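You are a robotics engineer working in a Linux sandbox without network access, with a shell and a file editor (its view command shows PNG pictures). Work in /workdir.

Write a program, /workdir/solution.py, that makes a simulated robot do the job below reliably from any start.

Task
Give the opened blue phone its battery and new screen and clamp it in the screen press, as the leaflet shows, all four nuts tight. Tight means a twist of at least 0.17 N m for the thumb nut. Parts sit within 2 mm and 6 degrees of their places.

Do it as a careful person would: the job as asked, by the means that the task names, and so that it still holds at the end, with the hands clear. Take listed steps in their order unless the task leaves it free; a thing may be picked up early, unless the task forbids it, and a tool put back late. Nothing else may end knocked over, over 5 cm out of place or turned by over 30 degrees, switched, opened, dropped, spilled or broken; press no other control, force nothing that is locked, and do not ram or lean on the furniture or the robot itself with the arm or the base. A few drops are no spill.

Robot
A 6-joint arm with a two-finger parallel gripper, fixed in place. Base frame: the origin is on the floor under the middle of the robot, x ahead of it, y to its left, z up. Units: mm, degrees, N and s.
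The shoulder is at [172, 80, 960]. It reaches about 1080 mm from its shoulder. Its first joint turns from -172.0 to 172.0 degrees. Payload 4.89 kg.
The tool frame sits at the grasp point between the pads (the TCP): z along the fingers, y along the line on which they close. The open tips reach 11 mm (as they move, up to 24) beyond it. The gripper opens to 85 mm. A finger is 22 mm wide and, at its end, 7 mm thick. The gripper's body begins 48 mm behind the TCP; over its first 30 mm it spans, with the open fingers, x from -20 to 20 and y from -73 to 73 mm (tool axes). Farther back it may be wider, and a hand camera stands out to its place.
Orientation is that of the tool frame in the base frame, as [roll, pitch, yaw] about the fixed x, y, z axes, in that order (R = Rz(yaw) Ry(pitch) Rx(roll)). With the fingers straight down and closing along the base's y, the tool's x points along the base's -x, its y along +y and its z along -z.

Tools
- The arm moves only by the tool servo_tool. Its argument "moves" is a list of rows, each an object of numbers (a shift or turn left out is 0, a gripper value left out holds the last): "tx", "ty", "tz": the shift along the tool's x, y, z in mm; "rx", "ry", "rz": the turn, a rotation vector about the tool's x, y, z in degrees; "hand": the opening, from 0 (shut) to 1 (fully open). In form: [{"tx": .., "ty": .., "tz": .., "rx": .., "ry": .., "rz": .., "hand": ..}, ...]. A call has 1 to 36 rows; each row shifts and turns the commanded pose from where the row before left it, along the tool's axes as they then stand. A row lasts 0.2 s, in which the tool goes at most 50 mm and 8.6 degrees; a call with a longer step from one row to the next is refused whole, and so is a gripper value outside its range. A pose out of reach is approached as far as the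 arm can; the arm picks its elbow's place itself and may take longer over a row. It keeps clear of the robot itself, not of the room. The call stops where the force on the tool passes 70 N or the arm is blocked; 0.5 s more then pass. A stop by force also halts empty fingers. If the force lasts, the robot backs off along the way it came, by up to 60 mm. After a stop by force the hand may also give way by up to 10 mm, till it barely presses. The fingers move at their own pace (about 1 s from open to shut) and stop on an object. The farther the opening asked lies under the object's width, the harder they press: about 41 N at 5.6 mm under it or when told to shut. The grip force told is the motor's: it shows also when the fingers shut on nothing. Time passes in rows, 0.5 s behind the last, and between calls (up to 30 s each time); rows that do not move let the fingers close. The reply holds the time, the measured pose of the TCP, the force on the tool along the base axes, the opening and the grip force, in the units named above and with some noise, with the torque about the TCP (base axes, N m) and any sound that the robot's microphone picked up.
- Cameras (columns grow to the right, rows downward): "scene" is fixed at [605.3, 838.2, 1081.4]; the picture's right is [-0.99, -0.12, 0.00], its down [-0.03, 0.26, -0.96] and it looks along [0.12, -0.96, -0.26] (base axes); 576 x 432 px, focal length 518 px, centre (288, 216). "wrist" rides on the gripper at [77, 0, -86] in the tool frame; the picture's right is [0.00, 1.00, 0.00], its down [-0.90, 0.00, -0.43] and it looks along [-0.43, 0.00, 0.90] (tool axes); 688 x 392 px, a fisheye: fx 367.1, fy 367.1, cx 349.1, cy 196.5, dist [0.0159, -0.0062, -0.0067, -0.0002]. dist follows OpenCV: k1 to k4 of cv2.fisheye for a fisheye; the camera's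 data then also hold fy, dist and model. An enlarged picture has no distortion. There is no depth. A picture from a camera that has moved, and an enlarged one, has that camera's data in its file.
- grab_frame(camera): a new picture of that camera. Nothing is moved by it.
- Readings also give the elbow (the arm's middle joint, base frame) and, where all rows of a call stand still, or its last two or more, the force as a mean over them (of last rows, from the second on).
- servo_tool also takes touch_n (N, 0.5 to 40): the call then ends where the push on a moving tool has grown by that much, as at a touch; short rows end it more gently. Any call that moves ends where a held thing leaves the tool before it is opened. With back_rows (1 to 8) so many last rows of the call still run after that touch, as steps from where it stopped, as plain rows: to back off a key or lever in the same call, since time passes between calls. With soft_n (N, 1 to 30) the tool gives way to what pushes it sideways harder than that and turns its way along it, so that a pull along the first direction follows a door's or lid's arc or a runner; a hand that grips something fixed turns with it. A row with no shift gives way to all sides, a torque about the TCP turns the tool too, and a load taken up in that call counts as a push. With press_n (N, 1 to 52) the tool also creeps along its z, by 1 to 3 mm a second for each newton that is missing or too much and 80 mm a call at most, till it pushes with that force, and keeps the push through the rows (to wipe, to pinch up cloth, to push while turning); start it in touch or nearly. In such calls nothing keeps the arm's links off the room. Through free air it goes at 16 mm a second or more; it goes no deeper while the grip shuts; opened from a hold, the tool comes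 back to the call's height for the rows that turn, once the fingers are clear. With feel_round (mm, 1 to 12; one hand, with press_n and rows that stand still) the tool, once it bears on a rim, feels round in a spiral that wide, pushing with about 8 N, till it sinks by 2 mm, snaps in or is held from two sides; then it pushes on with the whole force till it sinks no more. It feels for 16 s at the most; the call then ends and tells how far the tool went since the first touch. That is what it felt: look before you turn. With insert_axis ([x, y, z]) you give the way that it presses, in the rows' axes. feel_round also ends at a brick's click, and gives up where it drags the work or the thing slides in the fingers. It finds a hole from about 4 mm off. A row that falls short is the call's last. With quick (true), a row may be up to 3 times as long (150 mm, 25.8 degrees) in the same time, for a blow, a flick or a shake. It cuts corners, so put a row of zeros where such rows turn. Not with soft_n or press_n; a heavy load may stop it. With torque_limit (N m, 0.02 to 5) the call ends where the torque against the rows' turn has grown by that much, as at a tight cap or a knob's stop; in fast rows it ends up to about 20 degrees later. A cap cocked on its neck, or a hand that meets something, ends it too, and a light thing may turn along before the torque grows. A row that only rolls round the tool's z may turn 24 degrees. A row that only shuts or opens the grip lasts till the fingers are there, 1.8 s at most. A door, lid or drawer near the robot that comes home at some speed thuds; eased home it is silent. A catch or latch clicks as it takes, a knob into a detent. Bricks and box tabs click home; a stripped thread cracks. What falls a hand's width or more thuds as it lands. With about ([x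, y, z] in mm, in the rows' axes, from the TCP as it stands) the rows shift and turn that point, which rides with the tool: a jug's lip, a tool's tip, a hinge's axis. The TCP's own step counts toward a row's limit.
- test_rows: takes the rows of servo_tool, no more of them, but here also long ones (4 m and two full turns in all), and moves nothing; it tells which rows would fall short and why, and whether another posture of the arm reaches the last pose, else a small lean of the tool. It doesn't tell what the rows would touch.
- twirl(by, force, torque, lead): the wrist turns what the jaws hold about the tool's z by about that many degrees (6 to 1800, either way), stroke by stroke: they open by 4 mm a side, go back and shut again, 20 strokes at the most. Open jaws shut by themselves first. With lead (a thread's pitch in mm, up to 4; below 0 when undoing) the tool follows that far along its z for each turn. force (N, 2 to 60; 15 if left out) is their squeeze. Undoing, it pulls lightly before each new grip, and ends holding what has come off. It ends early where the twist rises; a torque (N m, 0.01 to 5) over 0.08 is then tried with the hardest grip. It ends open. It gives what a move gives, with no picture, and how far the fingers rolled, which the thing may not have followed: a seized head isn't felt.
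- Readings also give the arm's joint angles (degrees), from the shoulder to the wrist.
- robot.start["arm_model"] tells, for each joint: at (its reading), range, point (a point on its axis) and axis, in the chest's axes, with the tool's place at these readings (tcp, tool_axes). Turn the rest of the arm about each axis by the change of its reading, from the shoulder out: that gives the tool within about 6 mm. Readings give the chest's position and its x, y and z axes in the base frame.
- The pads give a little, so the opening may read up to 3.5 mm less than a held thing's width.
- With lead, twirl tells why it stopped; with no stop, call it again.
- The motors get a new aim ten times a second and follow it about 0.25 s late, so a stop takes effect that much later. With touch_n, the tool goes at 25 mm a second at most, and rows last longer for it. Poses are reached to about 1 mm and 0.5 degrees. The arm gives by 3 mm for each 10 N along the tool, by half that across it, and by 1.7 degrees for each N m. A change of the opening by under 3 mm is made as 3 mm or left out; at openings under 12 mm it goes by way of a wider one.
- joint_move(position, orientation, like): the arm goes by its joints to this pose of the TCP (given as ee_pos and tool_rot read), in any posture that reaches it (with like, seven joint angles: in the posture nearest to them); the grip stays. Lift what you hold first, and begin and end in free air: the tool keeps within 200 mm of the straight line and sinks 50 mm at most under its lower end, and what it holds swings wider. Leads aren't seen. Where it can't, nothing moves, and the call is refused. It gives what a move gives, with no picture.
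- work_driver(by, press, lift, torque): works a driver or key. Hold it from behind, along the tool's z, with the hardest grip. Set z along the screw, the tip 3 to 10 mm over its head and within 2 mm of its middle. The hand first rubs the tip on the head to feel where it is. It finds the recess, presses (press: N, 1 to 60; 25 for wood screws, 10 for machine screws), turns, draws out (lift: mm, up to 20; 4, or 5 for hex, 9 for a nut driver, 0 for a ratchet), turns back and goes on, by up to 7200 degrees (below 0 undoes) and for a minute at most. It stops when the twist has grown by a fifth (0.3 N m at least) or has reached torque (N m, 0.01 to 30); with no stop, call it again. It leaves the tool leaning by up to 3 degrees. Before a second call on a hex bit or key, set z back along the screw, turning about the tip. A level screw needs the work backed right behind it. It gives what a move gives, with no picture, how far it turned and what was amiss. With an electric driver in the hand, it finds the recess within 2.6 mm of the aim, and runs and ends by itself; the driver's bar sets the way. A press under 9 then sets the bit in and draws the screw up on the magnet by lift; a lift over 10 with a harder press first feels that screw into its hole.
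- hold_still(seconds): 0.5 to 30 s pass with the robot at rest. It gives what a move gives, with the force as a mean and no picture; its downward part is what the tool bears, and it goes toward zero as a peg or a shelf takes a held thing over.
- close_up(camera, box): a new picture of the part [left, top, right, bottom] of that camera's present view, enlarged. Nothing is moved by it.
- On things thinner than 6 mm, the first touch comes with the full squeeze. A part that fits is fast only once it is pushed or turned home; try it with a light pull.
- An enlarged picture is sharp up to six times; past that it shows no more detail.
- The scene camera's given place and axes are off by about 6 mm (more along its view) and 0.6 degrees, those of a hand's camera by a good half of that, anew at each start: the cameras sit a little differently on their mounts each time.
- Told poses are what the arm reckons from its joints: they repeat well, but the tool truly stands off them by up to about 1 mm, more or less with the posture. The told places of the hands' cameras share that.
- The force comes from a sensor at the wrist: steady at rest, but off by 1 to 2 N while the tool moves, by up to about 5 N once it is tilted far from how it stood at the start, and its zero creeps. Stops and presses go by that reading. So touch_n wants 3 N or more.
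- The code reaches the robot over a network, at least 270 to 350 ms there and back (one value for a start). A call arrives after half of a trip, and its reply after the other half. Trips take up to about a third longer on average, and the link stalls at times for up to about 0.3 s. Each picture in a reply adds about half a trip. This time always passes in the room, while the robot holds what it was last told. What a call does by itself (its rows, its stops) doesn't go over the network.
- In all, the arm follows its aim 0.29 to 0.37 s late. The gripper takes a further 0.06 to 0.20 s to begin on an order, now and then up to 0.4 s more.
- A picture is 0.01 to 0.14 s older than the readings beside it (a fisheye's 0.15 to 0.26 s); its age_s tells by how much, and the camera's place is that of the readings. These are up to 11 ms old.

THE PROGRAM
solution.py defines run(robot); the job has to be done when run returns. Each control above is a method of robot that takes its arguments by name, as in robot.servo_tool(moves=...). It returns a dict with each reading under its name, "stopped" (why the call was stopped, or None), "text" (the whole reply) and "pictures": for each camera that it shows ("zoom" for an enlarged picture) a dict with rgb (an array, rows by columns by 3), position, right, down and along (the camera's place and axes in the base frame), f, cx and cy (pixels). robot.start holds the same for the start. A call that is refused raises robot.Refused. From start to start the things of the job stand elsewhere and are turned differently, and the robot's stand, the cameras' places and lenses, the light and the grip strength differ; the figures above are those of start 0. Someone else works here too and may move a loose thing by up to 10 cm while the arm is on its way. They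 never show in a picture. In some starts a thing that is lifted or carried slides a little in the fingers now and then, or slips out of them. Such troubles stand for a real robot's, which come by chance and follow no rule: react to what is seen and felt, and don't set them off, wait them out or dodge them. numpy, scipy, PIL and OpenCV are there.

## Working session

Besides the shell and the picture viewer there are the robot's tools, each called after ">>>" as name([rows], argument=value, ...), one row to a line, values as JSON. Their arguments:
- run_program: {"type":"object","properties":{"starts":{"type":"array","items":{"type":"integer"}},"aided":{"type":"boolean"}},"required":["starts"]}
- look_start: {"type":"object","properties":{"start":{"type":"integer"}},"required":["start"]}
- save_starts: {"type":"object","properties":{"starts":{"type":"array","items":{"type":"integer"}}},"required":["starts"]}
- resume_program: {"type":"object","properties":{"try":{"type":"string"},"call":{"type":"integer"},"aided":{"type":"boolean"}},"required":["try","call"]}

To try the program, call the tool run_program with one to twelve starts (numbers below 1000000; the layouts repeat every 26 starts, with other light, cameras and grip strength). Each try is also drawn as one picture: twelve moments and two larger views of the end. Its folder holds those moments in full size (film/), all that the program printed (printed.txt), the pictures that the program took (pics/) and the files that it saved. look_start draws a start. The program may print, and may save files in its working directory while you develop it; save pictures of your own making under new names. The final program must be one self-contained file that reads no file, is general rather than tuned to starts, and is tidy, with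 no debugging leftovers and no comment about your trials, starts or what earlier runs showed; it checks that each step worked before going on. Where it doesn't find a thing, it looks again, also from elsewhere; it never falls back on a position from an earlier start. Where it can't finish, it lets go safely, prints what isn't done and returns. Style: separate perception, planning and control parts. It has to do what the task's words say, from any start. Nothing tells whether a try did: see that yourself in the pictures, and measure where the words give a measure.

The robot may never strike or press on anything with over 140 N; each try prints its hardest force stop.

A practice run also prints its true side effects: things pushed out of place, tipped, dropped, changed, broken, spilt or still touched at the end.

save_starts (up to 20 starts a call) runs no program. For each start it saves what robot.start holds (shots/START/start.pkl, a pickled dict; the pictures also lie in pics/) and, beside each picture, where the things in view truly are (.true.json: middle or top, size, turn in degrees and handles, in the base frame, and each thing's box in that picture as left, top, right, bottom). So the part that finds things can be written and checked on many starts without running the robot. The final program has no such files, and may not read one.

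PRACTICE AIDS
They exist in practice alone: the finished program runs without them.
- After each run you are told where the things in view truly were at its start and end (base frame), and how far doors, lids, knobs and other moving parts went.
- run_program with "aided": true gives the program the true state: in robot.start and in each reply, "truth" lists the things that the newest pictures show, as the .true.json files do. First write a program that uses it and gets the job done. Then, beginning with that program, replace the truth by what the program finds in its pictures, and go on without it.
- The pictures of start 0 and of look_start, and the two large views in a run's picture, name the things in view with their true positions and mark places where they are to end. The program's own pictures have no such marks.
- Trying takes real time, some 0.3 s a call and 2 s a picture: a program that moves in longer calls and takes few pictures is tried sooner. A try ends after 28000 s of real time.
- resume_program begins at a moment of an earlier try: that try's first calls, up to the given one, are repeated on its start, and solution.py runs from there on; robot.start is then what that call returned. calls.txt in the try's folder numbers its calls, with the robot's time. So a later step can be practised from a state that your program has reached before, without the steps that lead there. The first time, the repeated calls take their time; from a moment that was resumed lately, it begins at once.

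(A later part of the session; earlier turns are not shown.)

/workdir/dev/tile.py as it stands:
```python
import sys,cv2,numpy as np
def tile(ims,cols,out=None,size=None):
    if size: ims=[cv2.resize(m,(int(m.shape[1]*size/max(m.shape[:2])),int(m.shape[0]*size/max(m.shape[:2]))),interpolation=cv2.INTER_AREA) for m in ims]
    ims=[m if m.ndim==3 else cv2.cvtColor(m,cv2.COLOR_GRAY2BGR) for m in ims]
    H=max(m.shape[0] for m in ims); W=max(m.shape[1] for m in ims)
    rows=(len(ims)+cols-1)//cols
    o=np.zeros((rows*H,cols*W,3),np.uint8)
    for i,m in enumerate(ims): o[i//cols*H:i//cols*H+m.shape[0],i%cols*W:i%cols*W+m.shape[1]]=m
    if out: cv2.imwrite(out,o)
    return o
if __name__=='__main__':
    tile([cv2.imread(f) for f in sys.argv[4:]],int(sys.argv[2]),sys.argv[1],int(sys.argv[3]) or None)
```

>>> run_program(starts=[0])

```text
start 0: the program ran to its end; ended at 116 s after 65 calls; force stops 0; side effects: none; picture: runs/007_start0/film.png
truly, at the start (base frame, mm): press base middle [818.0, -50.0, 775.0], turned -95.0 degrees; end stop middle [840.0, -169.0, 757.0], turned 169.0 degrees; end stop middle [926.0, -177.0, 757.0], turned -101.0 degrees; thick pad middle [873.0, 68.0, 746.0], turned 86.0 degrees; top pad middle [683.0, 99.0, 746.0], turned -101.0 degrees; opened phone middle [907.0, 158.0, 746.0], turned -94.0 degrees; flat battery middle [682.0, 290.0, 756.0], turned -91.0 degrees; new screen middle [680.0, 204.0, 755.0], turned -91.0 degrees; press plate middle [889.0, 268.0, 746.0], turned -129.0 degrees; clamp bar middle [841.0, -306.0, 747.0], turned -65.0 degrees; clamp bar middle [907.0, -288.0, 747.0], turned 103.0 degrees; thumb nut middle [629.0, -313.0, 749.0], turned 128.0 degrees; thumb nut middle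 [731.0, -285.0, 749.0], turned 32.0 degrees; thumb nut middle [687.0, -125.0, 749.0], turned 155.0 degrees; thumb nut middle [749.0, -213.0, 749.0], turned -145.0 degrees; zoom lens middle [690.0, -554.0, 789.0], turned -90.0 degrees
truly, at the end (base frame, mm): press base middle [818.0, -50.0, 775.0], turned -95.0 degrees; end stop middle [840.0, -169.0, 757.0], turned 169.0 degrees; end stop middle [926.0, -177.0, 757.0], turned -101.0 degrees; thick pad middle [873.0, 68.0, 746.0], turned 86.0 degrees; top pad middle [683.0, 99.0, 746.0], turned -101.0 degrees; opened phone middle [907.0, 158.0, 746.0], turned -94.0 degrees; flat battery middle [682.0, 290.0, 756.0], turned -91.0 degrees; new screen middle [680.0, 204.0, 755.0], turned -91.0 degrees; press plate middle [889.0, 268.0, 746.0], turned -129.0 degrees; clamp bar middle [841.0, -306.0, 747.0], turned -65.0 degrees; clamp bar middle [907.0, -288.0, 747.0], turned 103.0 degrees; thumb nut middle [687.0, -125.0, 749.0], turned 155.0 degrees; thumb nut middle [749.0, -213.0, 749.0], turned -145.0 degrees; parts board middle [681.0, 242.0, 748.0], turned -91.0 degrees
753.0] [-0.8, 0.2, 1.5] [659.5, -20.4, 753.0] [-1.0, 0.3, 1.3] 0.6 85.1 24.2
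70 stopped in row 19: the force on the tool changed by as much as was asked; the commanded pose now lies on the row's line, as far along as the tool got [661.2, -20.7, 758.2] [-0.9, 0.0, 1.4] [661.3, -20.7, 758.2] [-0.4, 0.3, 1.3] -0.2 70.3 37.0
58 stopped in row 17: the force on the tool changed by as much as was asked; the commanded pose now lies on the row's line, as far along as the tool got [659.9, -20.4, 761.1] [-0.1, 0.2, 0.6] [659.9, -20.4, 761.1] [-0.1, 0.2, 0.5] -0.1 58.5 49.3
clock: 47.5
ee_pos: [659.9, -20.4, 761.1]
tool_rot: [-180.0, -0.1, -90.1]
contact_force: [-0.1, 0.2, 0.6]
ft_torque: [-0.04, -0.02, 0.04]
grip_width: 58.5
gripper_force: 0.1
joint angles: [-14.8, 34.6, 0.0, 106.9, 141.6, 90.1, -104.7]
elbow: [295.1, -55.0, 1309.9]
joints allow a turn about the tool's z of: [280.0, -70.0]
chest position: [-0.0, -0.1, 960.2]
chest axes: [[1.0, 0.0, 0.0], [0.0, 1.0, 0.0], [0.0, 0.0, 1.0]]
stopped in row 17: the force on the tool changed by as much as was asked; the commanded pose now lies on the row's line, as far along as the tool got
   [659.9, -20.4, 761.1] [-0.2, 0.5, 2.8]
   [660.0, -20.4, 761.0] [-0.7, 0.6, 5.0]
   [660.1, -20.4, 760.9] [-1.6, 0.5, 7.4]
46 stopped in row 16: the force on the tool changed by as much as was asked; the commanded pose now lies on the row's line, as far along as the tool got [660.5, -20.6, 763.4] [-0.3, 0.2, 0.6] [660.5, -20.6, 763.4] [-0.1, 0.1, 0.2] -0.1 46.4 67.0
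36 stopped in row 15: the force on the tool changed by as much as was asked; the commanded pose now lies on the row's line, as far along as the tool got [659.3, -20.2, 765.0] [-0.1, -0.2, 0.4] [659.3, -20.2, 765.0] [-0.3, -0.1, 0.2] 0.0 36.5 78.9
24 stopped in row 14: the force on the tool changed by as much as was asked; the commanded pose now lies on the row's line, as far along as the tool got [660.1, -20.3, 765.7] [-0.1, 0.1, 0.7] [660.1, -20.3, 765.7] [-0.1, -0.1, 0.2] -0.1 24.3 90.5
16 stopped in row 14: the force on the tool changed by as much as was asked; the commanded pose now lies on the row's line, as far along as the tool got [659.6, -19.3, 766.2] [-0.2, 0.1, 0.4] [659.6, -19.3, 766.2] [-0.1, 0.3, 0.2] -0.3 16.3 102.2
0 stopped in row 15: the force on the tool changed by as much as was asked; the commanded pose now lies on the row's line, as far along as the tool got [660.0, -20.2, 765.7] [0.3, -0.1, 0.3] [660.0, -20.2, 765.7] [0.1, 0.0, -0.1] -0.2 0.0 114.0
```

```bash
cd /workdir; cat runs/007_start0/printed.txt
```

```text
target [939.59447198 158.         835.24111607]
clock: 5.1
ee_pos: [877.6, 112.1, 877.7]
tool_rot: [-179.8, -18.6, 180.0]
contact_force: [0.1, -0.6, 0.9]
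ft_torque: [0.03, -0.01, 0.02]
grip_width: 85.1
gripper_force: 0.0
joint angles: [-1.4, 76.6, 0.0, 1.6, 59.6, 90.6, -1.3]
elbow: [473.1, -3.0, 1059.2]
out of reach, approached as far as the arm can: row 6 (row 6: joint 3 at its end (1 is at the shoulder); short by 3.0 mm and 0.0 degrees)
joints allow a turn about the tool's z of: [170.0, -170.0]
chest position: [-0.1, -0.1, 960.2]
chest axes: [[1.0, 0.0001, 0.0001], [-0.0001, 1.0, 0.0], [-0.0001, 0.0, 1.0]]
clock: 6.5
ee_pos: [877.0, 111.6, 877.8]
tool_rot: [-179.9, -18.8, 180.0]
contact_force: [0.6, -0.6, 0.7]
mean force: [0.42, -0.62, 0.76]
ft_torque: [0.05, 0.05, 0.01]
grip_width: 85.1
gripper_force: 0.0
joint angles: [-1.4, 76.8, 0.0, 1.2, 59.2, 90.5, -1.4]
elbow: [474.1, -3.0, 1056.9]
chest position: [-0.0, -0.1, 960.2]
chest axes: [[1.0, 0.0, 0.0], [0.0, 1.0, 0.0], [0.0, 0.0, 1.0]]
85 stopped in row 22: the force on the tool changed by as much as was asked; the commanded pose now lies on the row's line, as far along as the tool got [659.4, -20.4, 753.0] [-0.8, 0.2, 1.5] [659.5, -20.4, 753.0] [-1.0, 0.3, 1.3] 0.6 85.1 24.2
70 stopped in row 19: the force on the tool changed by as much as was asked; the commanded pose now lies on the row's line, as far along as the tool got [661.2, -20.7, 758.2] [-0.9, 0.0, 1.4] [661.3, -20.7, 758.2] [-0.4, 0.3, 1.3] -0.2 70.3 37.0
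58 stopped in row 17: the force on the tool changed by as much as was asked; the commanded pose now lies on the row's line, as far along as the tool got [659.9, -20.4, 761.1] [-0.1, 0.2, 0.6] [659.9, -20.4, 761.1] [-0.1, 0.2, 0.5] -0.1 58.5 49.3
clock: 47.5
ee_pos: [659.9, -20.4, 761.1]
tool_rot: [-180.0, -0.1, -90.1]
contact_force: [-0.1, 0.2, 0.6]
ft_torque: [-0.04, -0.02, 0.04]
grip_width: 58.5
gripper_force: 0.1
joint angles: [-14.8, 34.6, 0.0, 106.9, 141.6, 90.1, -104.7]
elbow: [295.1, -55.0, 1309.9]
joints allow a turn about the tool's z of: [280.0, -70.0]
chest position: [-0.0, -0.1, 960.2]
chest axes: [[1.0, 0.0, 0.0], [0.0, 1.0, 0.0], [0.0, 0.0, 1.0]]
stopped in row 17: the force on the tool changed by as much as was asked; the commanded pose now lies on the row's line, as far along as the tool got
   [659.9, -20.4, 761.1] [-0.2, 0.5, 2.8]
   [660.0, -20.4, 761.0] [-0.7, 0.6, 5.0]
   [660.1, -20.4, 760.9] [-1.6, 0.5, 7.4]
46 stopped in row 16: the force on the tool changed by as much as was asked; the commanded pose now lies on the row's line, as far along as the tool got [660.5, -20.6, 763.4] [-0.3, 0.2, 0.6] [660.5, -20.6, 763.4] [-0.1, 0.1, 0.2] -0.1 46.4 67.0
36 stopped in row 15: the force on the tool changed by as much as was asked; the commanded pose now lies on the row's line, as far along as the tool got [659.3, -20.2, 765.0] [-0.1, -0.2, 0.4] [659.3, -20.2, 765.0] [-0.3, -0.1, 0.2] 0.0 36.5 78.9
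24 stopped in row 14: the force on the tool changed by as much as was asked; the commanded pose now lies on the row's line, as far along as the tool got [660.1, -20.3, 765.7] [-0.1, 0.1, 0.7] [660.1, -20.3, 765.7] [-0.1, -0.1, 0.2] -0.1 24.3 90.5
16 stopped in row 14: the force on the tool changed by as much as was asked; the commanded pose now lies on the row's line, as far along as the tool got [659.6, -19.3, 766.2] [-0.2, 0.1, 0.4] [659.6, -19.3, 766.2] [-0.1, 0.3, 0.2] -0.3 16.3 102.2
0 stopped in row 15: the force on the tool changed by as much as was asked; the commanded pose now lies on the row's line, as far along as the tool got [660.0, -20.2, 765.7] [0.3, -0.1, 0.3] [660.0, -20.2, 765.7] [0.1, 0.0, -0.1] -0.2 0.0 114.0
```

```bash
cd /workdir; cat > /tmp/a.py <<'E'
import pickle, json, numpy as np, cv2,sys
sys.path.insert(0,'dev')
from tile import tile
ims=[]
for s in range(26):
    d=pickle.load(open(f'shots/{s}/start.pkl','rb'))
    t=json.load(open(f'shots/{s}/pics/000_scene.true.json'))['things']
    m=d['arm_model']; P=np.array(m['point'])
    out=[]
    for x in t:
        c=np.array(x['centre'][:2])-P[0,:2]; r=np.hypot(*c); az=np.degrees(np.arctan2(c[1],c[0]))
        la=x['yaw']+(90 if x['size'][1]>x['size'][0] else 0)
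        if (r>905 or x['name']=='press base'and r>800): out.append(f"{x['name'].split()[-1]} r{r:.0f} a{(la-az+90)%180-90:.0f}")
    print(s,P[0],np.round(np.linalg.norm(np.diff(P,axis=0),axis=1))[[0,2,3,4,5]],'; '.join(out))
    ims.append(d['pictures']['scene']['rgb'][:,:,::-1])
print(m['range'])
tile(ims[2:14],4,'/tmp/a.png',480); tile(ims[14:],4,'/tmp/b.png',480)
E
python3 /tmp/a.py
```

```text
0 [60.  0.  0.] [138. 445. 392. 127. 141.] 
1 [60.  0.  0.] [138. 445. 392. 127. 141.] 
2 [60.  0.  0.] [138. 445. 392. 127. 141.] stop r1027 a-86; bar r940 a7
3 [60.  0.  0.] [138. 445. 392. 127. 141.] 
4 [60.  0.  0.] [138. 445. 392. 127. 141.] plate r908 a-31
5 [60.  0.  0.] [138. 445. 392. 127. 142.] bar r954 a-39
6 [60.  0.  0.] [138. 445. 392. 127. 141.] base r803 a9; phone r906 a5; bar r951 a-80; bar r1051 a-85; nut r926 a66
7 [60.  0.  0.] [138. 445. 392. 127. 142.] 
8 [60.  0.  0.] [138. 445. 392. 127. 141.] base r832 a6; pad r907 a14; plate r919 a-7; bar r969 a90; nut r918 a-65
9 [60.  0.  0.] [138. 445. 392. 127. 141.] stop r944 a61; plate r926 a73; nut r919 a46; nut r932 a46
10 [60.  0.  0.] [138. 445. 392. 127. 141.] base r809 a15; stop r942 a70; plate r914 a-45; nut r921 a67
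11 [60.  0.  0.] [138. 445. 392. 127. 141.] base r804 a14; stop r1045 a-70; pad r922 a6; plate r941 a-7; bar r907 a-46; nut r925 a-30; nut r996 a-65
12 [60.  0.  0.] [138. 445. 392. 127. 141.] base r825 a5; phone r935 a-1; plate r948 a-27; nut r959 a-11; nut r909 a23; nut r984 a-2
13 [60.  0.  0.] [138. 445. 392. 127. 141.] plate r961 a-28; nut r970 a-38; nut r928 a6; lens r912 a-39
14 [60.  0.  0.] [138. 445. 392. 127. 141.] bar r1046 a-73; nut r929 a-13; nut r970 a-64
15 [60.  0.  0.] [138. 445. 392. 127. 141.] base r821 a16; stop r945 a68; plate r948 a0; nut r959 a-6; nut r1002 a29
16 [60.  0.  0.] [138. 445. 392. 127. 141.] plate r905 a-16; bar r1000 a-20; nut r930 a40
17 [60.  0.  0.] [138. 445. 392. 127. 141.] 
18 [60.  0.  0.] [138. 445. 392. 127. 141.] base r847 a9; stop r921 a32; stop r1019 a-40; plate r947 a22; nut r987 a4; nut r970 a-64
19 [60.  0.  0.] [138. 445. 392. 127. 141.] base r826 a10; stop r980 a-40; nut r916 a-21; lens r908 a-44
20 [60.  0.  0.] [138. 445. 392. 127. 141.] nut r939 a-3
21 [60.  0.  0.] [138. 445. 392. 127. 141.] stop r976 a-47; nut r966 a51; nut r957 a74
22 [60.  0.  0.] [138. 445. 392. 127. 141.] stop r927 a4; stop r1002 a-71; plate r941 a-23; bar r923 a3; nut r912 a-12
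23 [60.  0.  0.] [138. 445. 392. 127. 141.] stop r939 a-63; nut r1016 a-25
24 [60.  0.  0.] [138. 445. 392. 127. 141.] stop r947 a28; bar r927 a-0
25 [60.  0.  0.] [138. 445. 392. 127. 141.] phone r912 a-2; plate r908 a-18; bar r965 a-59; nozzle r946 a54
[[-170.0, 170.0], [-95.0, 112.0], [0.0, 0.0], [2.0, 164.0], [-66.0, 273.0], [-170.0, 170.0], [-175.0, 175.0]]
```

View /tmp/a.png

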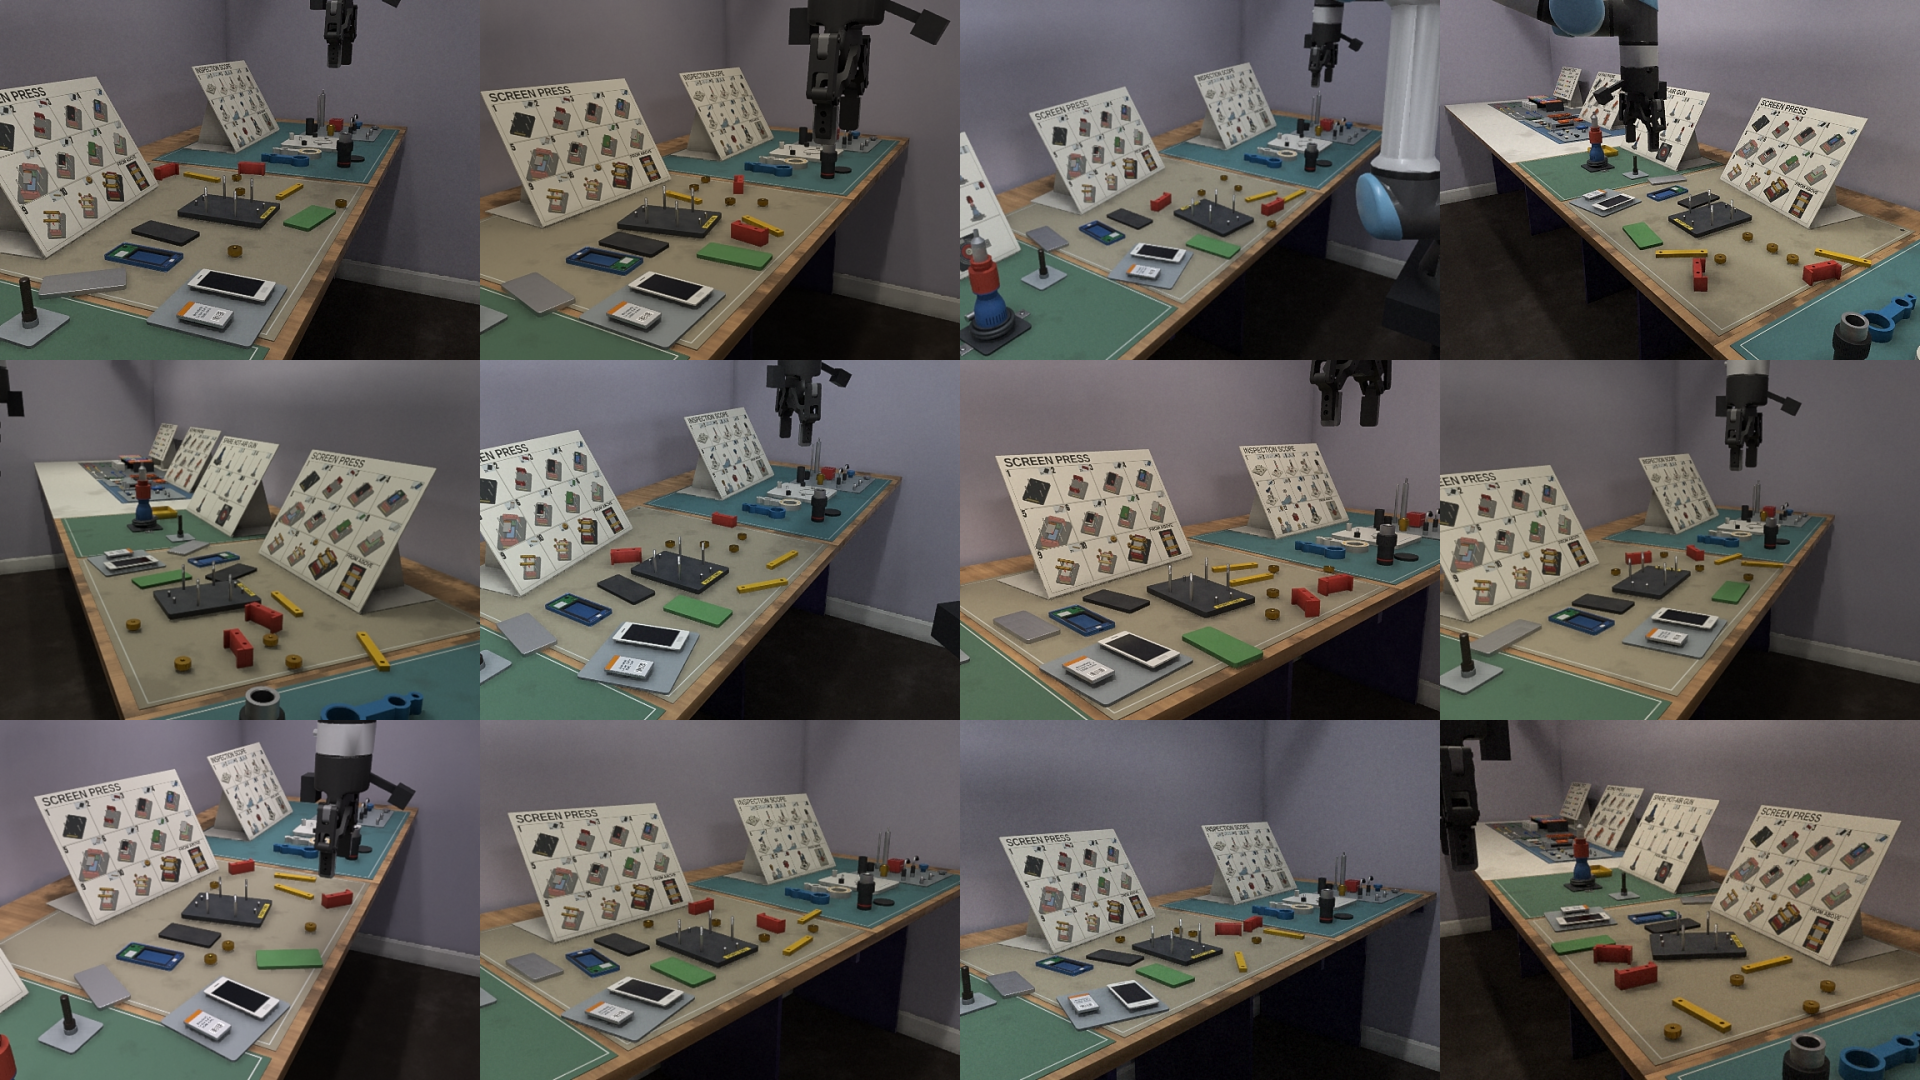

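View /tmp/b.png

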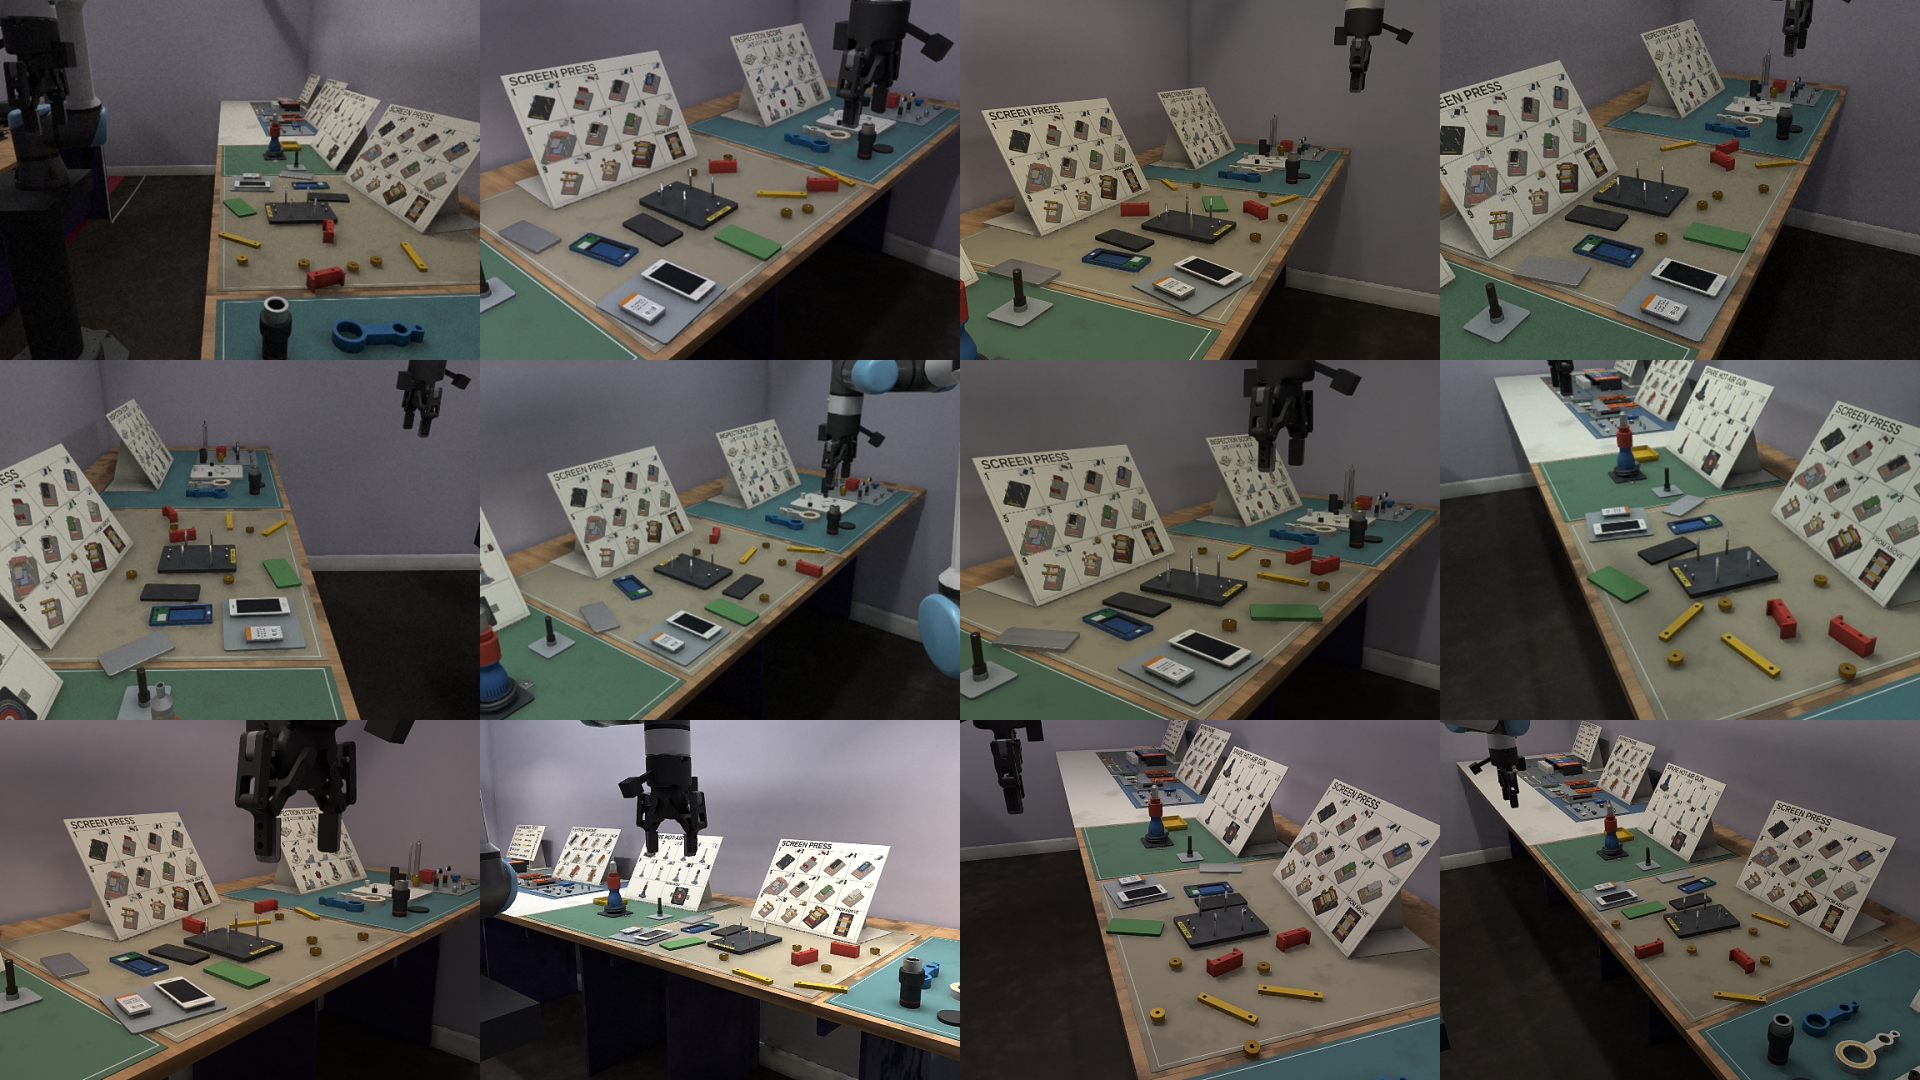

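```bash
cd /workdir; cat > dev/arm.py <<'E'
import math
import numpy as np
import cv2
from scipy.spatial.transform import Rotation

UP = np.array([0.0, 0.0, 1.0])
FINGERS_DOWN = np.diag([-1.0, 1.0, -1.0])


def turn(rotvec_deg):
    return Rotation.from_rotvec(np.radians(rotvec_deg)).as_matrix()


def turn_of(matrix):
    return np.degrees(Rotation.from_matrix(matrix).as_rotvec())


def wrap(angle, period=360.0):
    return (angle + period / 2) % period - period / 2


def heading(angle):
    return np.array([math.cos(math.radians(angle)), math.sin(math.radians(angle)), 0.0])


class Pose:
    def __init__(self, p=(0, 0, 0), R=None):
        self.p = np.array(p, float)
        self.R = np.eye(3) if R is None else np.array(R, float)

    @staticmethod
    def flat(x, y, z, yaw):
        return Pose((x, y, z), turn([0, 0, yaw]))

    def __matmul__(self, other):
        return Pose(self.p + self.R @ other.p, self.R @ other.R)

    def __call__(self, points):
        return np.asarray(points, float) @ self.R.T + self.p

    def inv(self):
        return Pose(-self.R.T @ self.p, self.R.T)

    def moved(self, shift):
        return Pose(self.p + shift, self.R)

    def raised(self, dz):
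        return self.moved(UP * dz)

    @property
    def yaw(self):
        return math.degrees(math.atan2(self.R[1, 0], self.R[0, 0]))

    @property
    def tilt(self):
        return math.degrees(math.acos(min(1.0, abs(self.R[2, 2]))))

    def __repr__(self):
        return f"<{self.p[0]:.2f} {self.p[1]:.2f} {self.p[2]:.2f} yaw {self.yaw:.2f} tilt {self.tilt:.2f}>"


def hand_pose(p, spin, lean=(0, 0, 0)):
    return Pose(p, turn(lean) @ turn([0, 0, spin]) @ FINGERS_DOWN)


class Kin:
    def __init__(self, start):
        m = start["arm_model"]
        pt = np.array(m["point"]) + start["chest position"]
        ax = np.array(m["axis"]); tcp = np.array(m["tcp"]) + start["chest position"]
        self.origin = pt[0]
        n = ax[1]
        inplane = lambda v: np.linalg.norm(v - n * (v @ n))
        self.upper, self.fore = inplane(pt[3] - pt[1]), inplane(pt[4] - pt[3])
        z = np.array(m["tool_axes"])[2]
        self.hand = float((tcp - pt[5]) @ ax[6])
        centre = tcp - self.hand * ax[6]
        self.side = float((centre - self.origin) @ n)
        self.wrist = float((pt[5] - centre) @ ax[5])

    def solve(self, pose):
        z = pose.R[:, 2]
        c = pose.p - self.hand * z - self.origin
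        q1 = math.degrees(math.atan2(c[1], c[0]) - math.asin(min(1, self.side / math.hypot(c[0], c[1]))))
        n = heading(q1 + 90)
        a = np.cross(n, z); a /= np.linalg.norm(a)
        w = c + self.wrist * a
        spare = self.upper + self.fore - np.linalg.norm(w - n * (w @ n))
        q6 = math.degrees(math.atan2(np.cross(a, pose.R[:, 0]) @ z, a @ pose.R[:, 0]))
        return q1, spare, q6


class Arm:
    def __init__(self, robot):
        self.robot = robot
        self.kin = Kin(robot.start)
        self.take(robot.start)
        self.aim = self.pose

    def take(self, reply):
        self.reply = reply
        self.pose = Pose(reply["ee_pos"], Rotation.from_euler("xyz", reply["tool_rot"], degrees=True).as_matrix())
        return reply

    def split(self, pose):
        z = pose.R[:, 2]
        axis = np.cross(-UP, z); s = np.linalg.norm(axis)
        lean = axis / s * math.degrees(math.atan2(s, -z[2])) if s > 1e-9 else np.zeros(3)
        spin = Pose(R=turn(-lean) @ pose.R @ FINGERS_DOWN).yaw
        q1, _, q6 = self.kin.solve(pose)
        return q1 - q6 + wrap(spin - (q1 - q6)), lean

    def path(self, a, b, step, ang):
        (sa, la), (sb, lb) = self.split(a), self.split(b)
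        n = max(1, math.ceil(max(np.linalg.norm(b.p - a.p) / step, math.hypot(sb - sa, np.linalg.norm(lb - la)) / ang)))
        return [hand_pose(a.p + (b.p - a.p) * t, sa + (sb - sa) * t, la + (lb - la) * t) for t in np.arange(1, n + 1) / n]

    def run(self, poses, rest=0, hand=None, **kw):
        poses = list(poses) + [poses[-1]] * rest
        for i in range(0, len(poses), 36):
            rows = []
            for q in poses[i:i + 36]:
                d = self.aim.inv() @ q
                row = dict(zip(("tx", "ty", "tz", "rx", "ry", "rz"), map(float, [*d.p, *turn_of(d.R)])))
                if hand is not None: row["hand"] = hand
                rows.append(row); self.aim = q
            r = self.take(self.robot.servo_tool(moves=rows, **kw))
            if r["stopped"] or "out of reach" in r["text"]:
                self.aim = self.pose
                break
        return r

    def go(self, b, step=40, ang=8, **kw):
        return self.run(self.path(self.aim, b, step, ang), **kw)

    def err(self, b):
        return np.round(np.r_[self.pose.p - b.p, turn_of(self.pose.R @ b.R.T)], 2)


WRIST = dict(f=367.1,cx=349.1,cy=196.5,dist=[0.0159,-0.0062,-0.0067,-0.0002])
def proj(pic,P):
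    d=np.asarray(P,float)-pic['position']
    x,y,z=d@pic['right'],d@pic['down'],d@pic['along']
    if 'dist' in pic:
        r=np.hypot(x,y)+1e-9; th=np.arctan2(r,z); k=pic['dist']
        td=th*(1+k[0]*th**2+k[1]*th**4+k[2]*th**6+k[3]*th**8)
        return np.stack([pic['cx']+pic['f']*td*x/r,pic['cy']+pic['f']*td*y/r],-1)
    return np.stack([pic['cx']+pic['f']*x/z,pic['cy']+pic['f']*y/z],-1)

def zoom(a,pts):
    c=dict(WRIST); R=a.pose.R
    c['position']=a.pose([77,0,-86]); c['right']=R@[0,1,0]; c['down']=R@[-.9029,0,-.43]; c['along']=R@[-.43,0,.9029]
    uv=proj(c,pts); lo=uv.min(0); hi=uv.max(0)
    box=[int(max(0,lo[0])),int(max(0,lo[1])),int(min(688,hi[0])),int(min(392,hi[1]))]
    rep=a.robot.close_up(camera='wrist',box=box)
    p=rep['pictures']['zoom']; p['tool']=(a.pose.p,a.pose.R); p['width']=a.reply['grip_width']; p['truth']=rep.get('truth'); p['box']=box
    return p
E
cat dev/arm.py > solution.py; cat >> solution.py <<'E'
import pickle
def run(robot):
    a=Arm(robot)
    print(vars(a.kin), a.kin.solve(a.pose))
    for P,s in [([700,-20,950],0),([800,-50,900],0),([800,-50,840],0),([800,-50,900],0),([800,-50,900],90),([800,-50,900],-90),([880,160,860],0),([880,160,800],0),([700,-20,950],0)]:
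        b=hand_pose(P,s); r=a.go(b); e0=a.err(b); a.take(robot.hold_still(seconds=.5)); e1=a.err(b);  a.take(robot.hold_still(seconds=2)); print(P,s,e0,e1,a.err(b),np.round(a.kin.solve(b),1),r['joint angles'][::3])
    b=hand_pose([800,-50,860],0); a.go(b,rest=2); print('ref',a.err(b))
    for ax in range(3):
        for d in [.2,.4,.6,1,0.8,.6,.4,0,-.4,0]:
            v=np.zeros(3); v[ax]=d
            a.go(b.moved(v),rest=2); print(ax,d,a.err(b))
    for d in [.2,.4,.6,1,0.8,.4,0,-.4,0]:
        a.go(hand_pose(b.p,d),rest=2); print('spin',d,a.err(b))
    T=[t for t in robot.start['truth'] if t['name']=='press base'][0]
    B=Pose.flat(*T['centre'][:2],754,T['yaw'])
    pts=B([[x,y,z] for x in(-66,66) for y in(-96,96) for z in (0,)])
    V=[]
    for s,h,off,lean in [(0,150,0,0),(60,150,0,0),(120,150,0,0),(160,150,0,0),(-60,150,0,0),(-120,150,0,0),(0,150,0,0),(0,220,0,0),(0,150,-50,0),(0,150,-70,-20),(0,130,30,15),(90,150,-70,-20),(-90,150,-70,-20)]:
        a.go(hand_pose(B.p+[off,0,h],s,(0,lean,0)),rest=3)
        V.append(zoom(a,pts))
    pickle.dump(V,open('cal.pkl','wb'))
E
```

```text
(no output)
```

>>> run_program(starts=[0], aided=true)

```text
start 0: the program ran to its end; ended at 179 s after 93 calls; force stops 0; side effects: none; picture: runs/008_start0/film.png
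truly, at the start (base frame, mm): press base middle [818.0, -50.0, 775.0], turned -95.0 degrees; end stop middle [840.0, -169.0, 757.0], turned 169.0 degrees; end stop middle [926.0, -177.0, 757.0], turned -101.0 degrees; thick pad middle [873.0, 68.0, 746.0], turned 86.0 degrees; top pad middle [683.0, 99.0, 746.0], turned -101.0 degrees; opened phone middle [907.0, 158.0, 746.0], turned -94.0 degrees; flat battery middle [682.0, 290.0, 756.0], turned -91.0 degrees; new screen middle [680.0, 204.0, 755.0], turned -91.0 degrees; press plate middle [889.0, 268.0, 746.0], turned -129.0 degrees; clamp bar middle [841.0, -306.0, 747.0], turned -65.0 degrees; clamp bar middle [907.0, -288.0, 747.0], turned 103.0 degrees; thumb nut middle [629.0, -313.0, 749.0], turned 128.0 degrees; thumb nut middle [731.0, -285.0, 749.0], turned 32.0 degrees; thumb nut middle [687.0, -125.0, 749.0], turned 155.0 degrees; thumb nut middle [749.0, -213.0, 749.0], turned -145.0 degrees; zoom lens middle [690.0, -554.0, 789.0], turned -90.0 degrees
truly, at the end (base frame, mm): press base middle [818.0, -50.0, 775.0], turned -95.0 degrees; end stop middle [840.0, -169.0, 757.0], turned 169.0 degrees; end stop middle [926.0, -177.0, 757.0], turned -101.0 degrees; thick pad middle [873.0, 68.0, 746.0], turned 86.0 degrees; top pad middle [683.0, 99.0, 746.0], turned -101.0 degrees; opened phone middle [907.0, 158.0, 746.0], turned -94.0 degrees; flat battery middle [682.0, 290.0, 756.0], turned -91.0 degrees; new screen middle [680.0, 204.0, 755.0], turned -91.0 degrees; press plate middle [889.0, 268.0, 746.0], turned -129.0 degrees; clamp bar middle [841.0, -306.0, 747.0], turned -65.0 degrees; clamp bar middle [907.0, -288.0, 747.0], turned 103.0 degrees; thumb nut middle [629.0, -313.0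, 749.0], turned 128.0 degrees; thumb nut middle [731.0, -285.0, 749.0], turned 32.0 degrees; thumb nut middle [687.0, -125.0, 749.0], turned 155.0 degrees; thumb nut middle [749.0, -213.0, 749.0], turned -145.0 degrees; parts board middle [681.0, 242.0, 748.0], turned -91.0 degrees
0.   0. ] [ 0.3  0.9  0.1 -0.  -0.   0. ] [-14.3 175.8 -14.3] [-14.2, 76.6, -14.2]
[800, -50, 900] 0 [ 0.   0.8 -0.2 -0.  -0.1  0. ] [ 0.1  0.8 -0.4 -0.  -0.   0. ] [ 0.1  0.8 -0.4 -0.  -0.   0. ] [-14.3 161.8 -14.3] [-14.2, 73.4, -14.2]
[800, -50, 900] 90 [ 0.1  1.  -0.4  0.1  0.1  0.1] [ 0.1  0.9 -0.3  0.1  0.1  0. ] [ 0.1  0.9 -0.3  0.1  0.1  0. ] [ -14.3  161.8 -104.3] [-14.2, 73.3, -104.3]
[800, -50, 900] -90 [ 0.1  1.2 -0.2 -0.1  0.1 -0.2] [ 0.1  1.1 -0.1 -0.1  0.1 -0.1] [ 0.1  1.2 -0.1 -0.1  0.1 -0.1] [-14.3 161.8  75.7] [-14.1, 73.2, 76.1]
[880, 160, 860] 0 [ 0.3  0.5  0.1 -0.   0.1  0.1] [0.3 0.2 0.1 0.  0.1 0. ] [0.3 0.2 0.1 0.  0.1 0. ] [ 1.8 78.6  1.8] [1.9, 50.4, 1.8]
[880, 160, 800] 0 [0.2 0.5 0.3 0.  0.1 0. ] [0.2 0.5 0.6 0.  0.1 0. ] [0.2 0.5 0.6 0.  0.1 0. ] [ 1.8 87.7  1.8] [1.8, 53.3, 1.8]
[700, -20, 950] 0 [-0.4  1.2  0.7  0.1 -0.1  0. ] [-0.2  1.2  0.8 -0.   0.1  0. ] [-0.2  1.2  0.8 -0.   0.1  0. ] [-13.9 242.  -13.9] [-13.8, 90.7, -13.8]
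ref [-0.1  0.3  0.4 -0.   0.1  0. ]
0 0.2 [-0.1  0.4  0.5 -0.   0.1  0. ]
0 0.4 [ 1.   0.7  0.3 -0.   0.1  0. ]
0 0.6 [ 1.   0.7  0.4 -0.   0.1  0. ]
0 1 [ 1.   0.6  0.4 -0.   0.1  0. ]
0 0.8 [ 1.   0.6  0.4 -0.   0.1  0. ]
0 0.6 [ 1.   0.6  0.4 -0.   0.1  0. ]
0 0.4 [ 1.   0.7  0.4 -0.   0.1  0. ]
0 0 [ 0.1  0.5  0.5 -0.   0.1  0. ]
0 -0.4 [ 0.1  0.6  0.5 -0.   0.1  0. ]
0 0 [ 0.1  0.6  0.5 -0.   0.1  0. ]
1 0.2 [ 0.1  0.6  0.5 -0.   0.1  0. ]
1 0.4 [ 0.1  0.6  0.5 -0.   0.1  0. ]
1 0.6 [ 0.1  0.6  0.5 -0.   0.1  0. ]
1 1 [-0.1  1.6  0.6 -0.   0.1  0. ]
1 0.8 [-0.1  1.6  0.6 -0.   0.1  0. ]
1 0.6 [-0.1  1.6  0.6 -0.   0.1  0. ]
1 0.4 [-0.1  1.6  0.6 -0.   0.1  0. ]
1 0 [ 0.1  0.4  0.4 -0.   0.1  0. ]
1 -0.4 [ 0.1  0.4  0.5 -0.   0.1  0. ]
1 0 [ 0.1  0.4  0.5 -0.   0.1  0. ]
2 0.2 [ 0.1  0.4  0.5 -0.   0.1  0. ]
2 0.4 [ 0.   0.4  1.5 -0.   0.1  0. ]
2 0.6 [ 0.   0.4  1.5 -0.   0.1  0. ]
2 1 [ 0.   0.4  1.5 -0.   0.1  0. ]
2 0.8 [ 0.   0.4  1.5 -0.   0.1  0. ]
2 0.6 [ 0.   0.4  1.5 -0.   0.1  0. ]
2 0.4 [ 0.   0.4  1.5 -0.   0.1  0. ]
2 0 [ 0.1  0.5  0.5 -0.   0.1  0. ]
2 -0.4 [ 0.1  0.5  0.6 -0.   0.1  0. ]
2 0 [ 0.1  0.5  0.6 -0.   0.1  0. ]
spin 0.2 [ 0.1  0.5  0.6 -0.   0.1  0. ]
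spin 0.4 [ 0.1  0.5  0.6 -0.   0.1  0. ]
spin 0.6 [ 0.1  0.6  0.6 -0.   0.1  0.5]
spin 1 [ 0.1  0.6  0.6 -0.   0.1  1. ]
spin 0.8 [ 0.1  0.6  0.6 -0.   0.1  1. ]
spin 0.4 [ 0.1  0.6  0.6 -0.   0.1  0.5]
spin 0 [ 0.1  0.6  0.5 -0.   0.1  0. ]
spin -0.4 [ 0.1  0.6  0.5  0.   0.1 -0.5]
spin 0 [ 0.1  0.6  0.5  0.   0.1 -0. ]
```

```bash
cd /workdir; cat runs/008_start0/printed.txt
```

```text
{'origin': array([ 6.000e+01, -1.000e-01,  9.602e+02]), 'upper': np.float64(425.0220827509588), 'fore': np.float64(391.9696235193366), 'hand': 242.1115999999999, 'side': 133.98184096696798, 'wrist': 100.00200011002401} (-54.5936745354875, np.float64(296.97208065658367), -54.593674535487494)
[700, -20, 950] 0 [ 0.4  1.3  0.2 -0.   0.  -0. ] [ 0.3  0.9  0.3 -0.   0.  -0. ] [ 0.3  0.9  0.2 -0.   0.  -0. ] [-13.9 242.  -13.9] [-13.7, 90.5, -13.7]
[800, -50, 900] 0 [ 0.2  0.5  0.1 -0.   0.2 -0. ] [ 0.1  0.6  0.  -0.  -0.   0. ] [ 0.1  0.6  0.  -0.  -0.   0. ] [-14.3 161.8 -14.3] [-14.2, 73.2, -14.2]
[800, -50, 840] 0 [ 0.3  0.9  0.1 -0.   0.1  0. ] [ 0.3  0.9  0.1 -0.  -0.   0. ] [ 0.3  0.9  0.1 -0.  -0.   0. ] [-14.3 175.8 -14.3] [-14.2, 76.6, -14.2]
[800, -50, 900] 0 [ 0.   0.8 -0.2 -0.  -0.1  0. ] [ 0.1  0.8 -0.4 -0.  -0.   0. ] [ 0.1  0.8 -0.4 -0.  -0.   0. ] [-14.3 161.8 -14.3] [-14.2, 73.4, -14.2]
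[800, -50, 900] 90 [ 0.1  1.  -0.4  0.1  0.1  0.1] [ 0.1  0.9 -0.3  0.1  0.1  0. ] [ 0.1  0.9 -0.3  0.1  0.1  0. ] [ -14.3  161.8 -104.3] [-14.2, 73.3, -104.3]
[800, -50, 900] -90 [ 0.1  1.2 -0.2 -0.1  0.1 -0.2] [ 0.1  1.1 -0.1 -0.1  0.1 -0.1] [ 0.1  1.2 -0.1 -0.1  0.1 -0.1] [-14.3 161.8  75.7] [-14.1, 73.2, 76.1]
[880, 160, 860] 0 [ 0.3  0.5  0.1 -0.   0.1  0.1] [0.3 0.2 0.1 0.  0.1 0. ] [0.3 0.2 0.1 0.  0.1 0. ] [ 1.8 78.6  1.8] [1.9, 50.4, 1.8]
[880, 160, 800] 0 [0.2 0.5 0.3 0.  0.1 0. ] [0.2 0.5 0.6 0.  0.1 0. ] [0.2 0.5 0.6 0.  0.1 0. ] [ 1.8 87.7  1.8] [1.8, 53.3, 1.8]
[700, -20, 950] 0 [-0.4  1.2  0.7  0.1 -0.1  0. ] [-0.2  1.2  0.8 -0.   0.1  0. ] [-0.2  1.2  0.8 -0.   0.1  0. ] [-13.9 242.  -13.9] [-13.8, 90.7, -13.8]
ref [-0.1  0.3  0.4 -0.   0.1  0. ]
0 0.2 [-0.1  0.4  0.5 -0.   0.1  0. ]
0 0.4 [ 1.   0.7  0.3 -0.   0.1  0. ]
0 0.6 [ 1.   0.7  0.4 -0.   0.1  0. ]
0 1 [ 1.   0.6  0.4 -0.   0.1  0. ]
0 0.8 [ 1.   0.6  0.4 -0.   0.1  0. ]
0 0.6 [ 1.   0.6  0.4 -0.   0.1  0. ]
0 0.4 [ 1.   0.7  0.4 -0.   0.1  0. ]
0 0 [ 0.1  0.5  0.5 -0.   0.1  0. ]
0 -0.4 [ 0.1  0.6  0.5 -0.   0.1  0. ]
0 0 [ 0.1  0.6  0.5 -0.   0.1  0. ]
1 0.2 [ 0.1  0.6  0.5 -0.   0.1  0. ]
1 0.4 [ 0.1  0.6  0.5 -0.   0.1  0. ]
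1 0.6 [ 0.1  0.6  0.5 -0.   0.1  0. ]
1 1 [-0.1  1.6  0.6 -0.   0.1  0. ]
1 0.8 [-0.1  1.6  0.6 -0.   0.1  0. ]
1 0.6 [-0.1  1.6  0.6 -0.   0.1  0. ]
1 0.4 [-0.1  1.6  0.6 -0.   0.1  0. ]
1 0 [ 0.1  0.4  0.4 -0.   0.1  0. ]
1 -0.4 [ 0.1  0.4  0.5 -0.   0.1  0. ]
1 0 [ 0.1  0.4  0.5 -0.   0.1  0. ]
2 0.2 [ 0.1  0.4  0.5 -0.   0.1  0. ]
2 0.4 [ 0.   0.4  1.5 -0.   0.1  0. ]
2 0.6 [ 0.   0.4  1.5 -0.   0.1  0. ]
2 1 [ 0.   0.4  1.5 -0.   0.1  0. ]
2 0.8 [ 0.   0.4  1.5 -0.   0.1  0. ]
2 0.6 [ 0.   0.4  1.5 -0.   0.1  0. ]
2 0.4 [ 0.   0.4  1.5 -0.   0.1  0. ]
2 0 [ 0.1  0.5  0.5 -0.   0.1  0. ]
2 -0.4 [ 0.1  0.5  0.6 -0.   0.1  0. ]
2 0 [ 0.1  0.5  0.6 -0.   0.1  0. ]
spin 0.2 [ 0.1  0.5  0.6 -0.   0.1  0. ]
spin 0.4 [ 0.1  0.5  0.6 -0.   0.1  0. ]
spin 0.6 [ 0.1  0.6  0.6 -0.   0.1  0.5]
spin 1 [ 0.1  0.6  0.6 -0.   0.1  1. ]
spin 0.8 [ 0.1  0.6  0.6 -0.   0.1  1. ]
spin 0.4 [ 0.1  0.6  0.6 -0.   0.1  0.5]
spin 0 [ 0.1  0.6  0.5 -0.   0.1  0. ]
spin -0.4 [ 0.1  0.6  0.5  0.   0.1 -0.5]
spin 0 [ 0.1  0.6  0.5  0.   0.1 -0. ]
```

```bash
cd /workdir; cat dev/arm.py > solution.py; cat >> solution.py <<'E'
def run(robot):
    a=Arm(robot)
    b=hand_pose([800,-50,880],40); a.go(b,rest=2); p0=a.pose
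    def st(rows,name,**kw):
        p=a.pose
        r=a.take(robot.servo_tool(moves=rows+[{},{}],**kw)); d=p.inv()@a.pose
        print(name,np.round(d.p,2),np.round(turn_of(d.R),2),'| total',np.round((p0.inv()@a.pose).p,2))
    for i in range(12): st([dict(tx=.15)],'tx.15')
    for i in range(12): st([dict(tx=-.15)],'tx-.15')
    for d in (3.3,-3.0,5.4,-5.0,10.25,-10,1.3,1.3,1.3): st([dict(ty=d)],f'ty{d}')
    st([dict(tx=5.3),dict(tx=-5)],'pair'); st([dict(tx=5.3),dict(tx=-5)],'pair'); st([dict(tx=5.3),dict(tx=-5)],'pair')
    for i in range(4): st([dict(rz=2),dict(tx=6),dict(rz=-2),dict(tx=-6)],'wiggle')
    for i in range(4): st([dict(rz=2)],'about',about=[6,0,0]); st([dict(rz=-2)],'back')
    for d in (3.2,-3.0,5.2,-5.0,1.2,1.2,1.2): st([dict(rz=d)],f'rz{d}')
E
```

```text
(no output)
```

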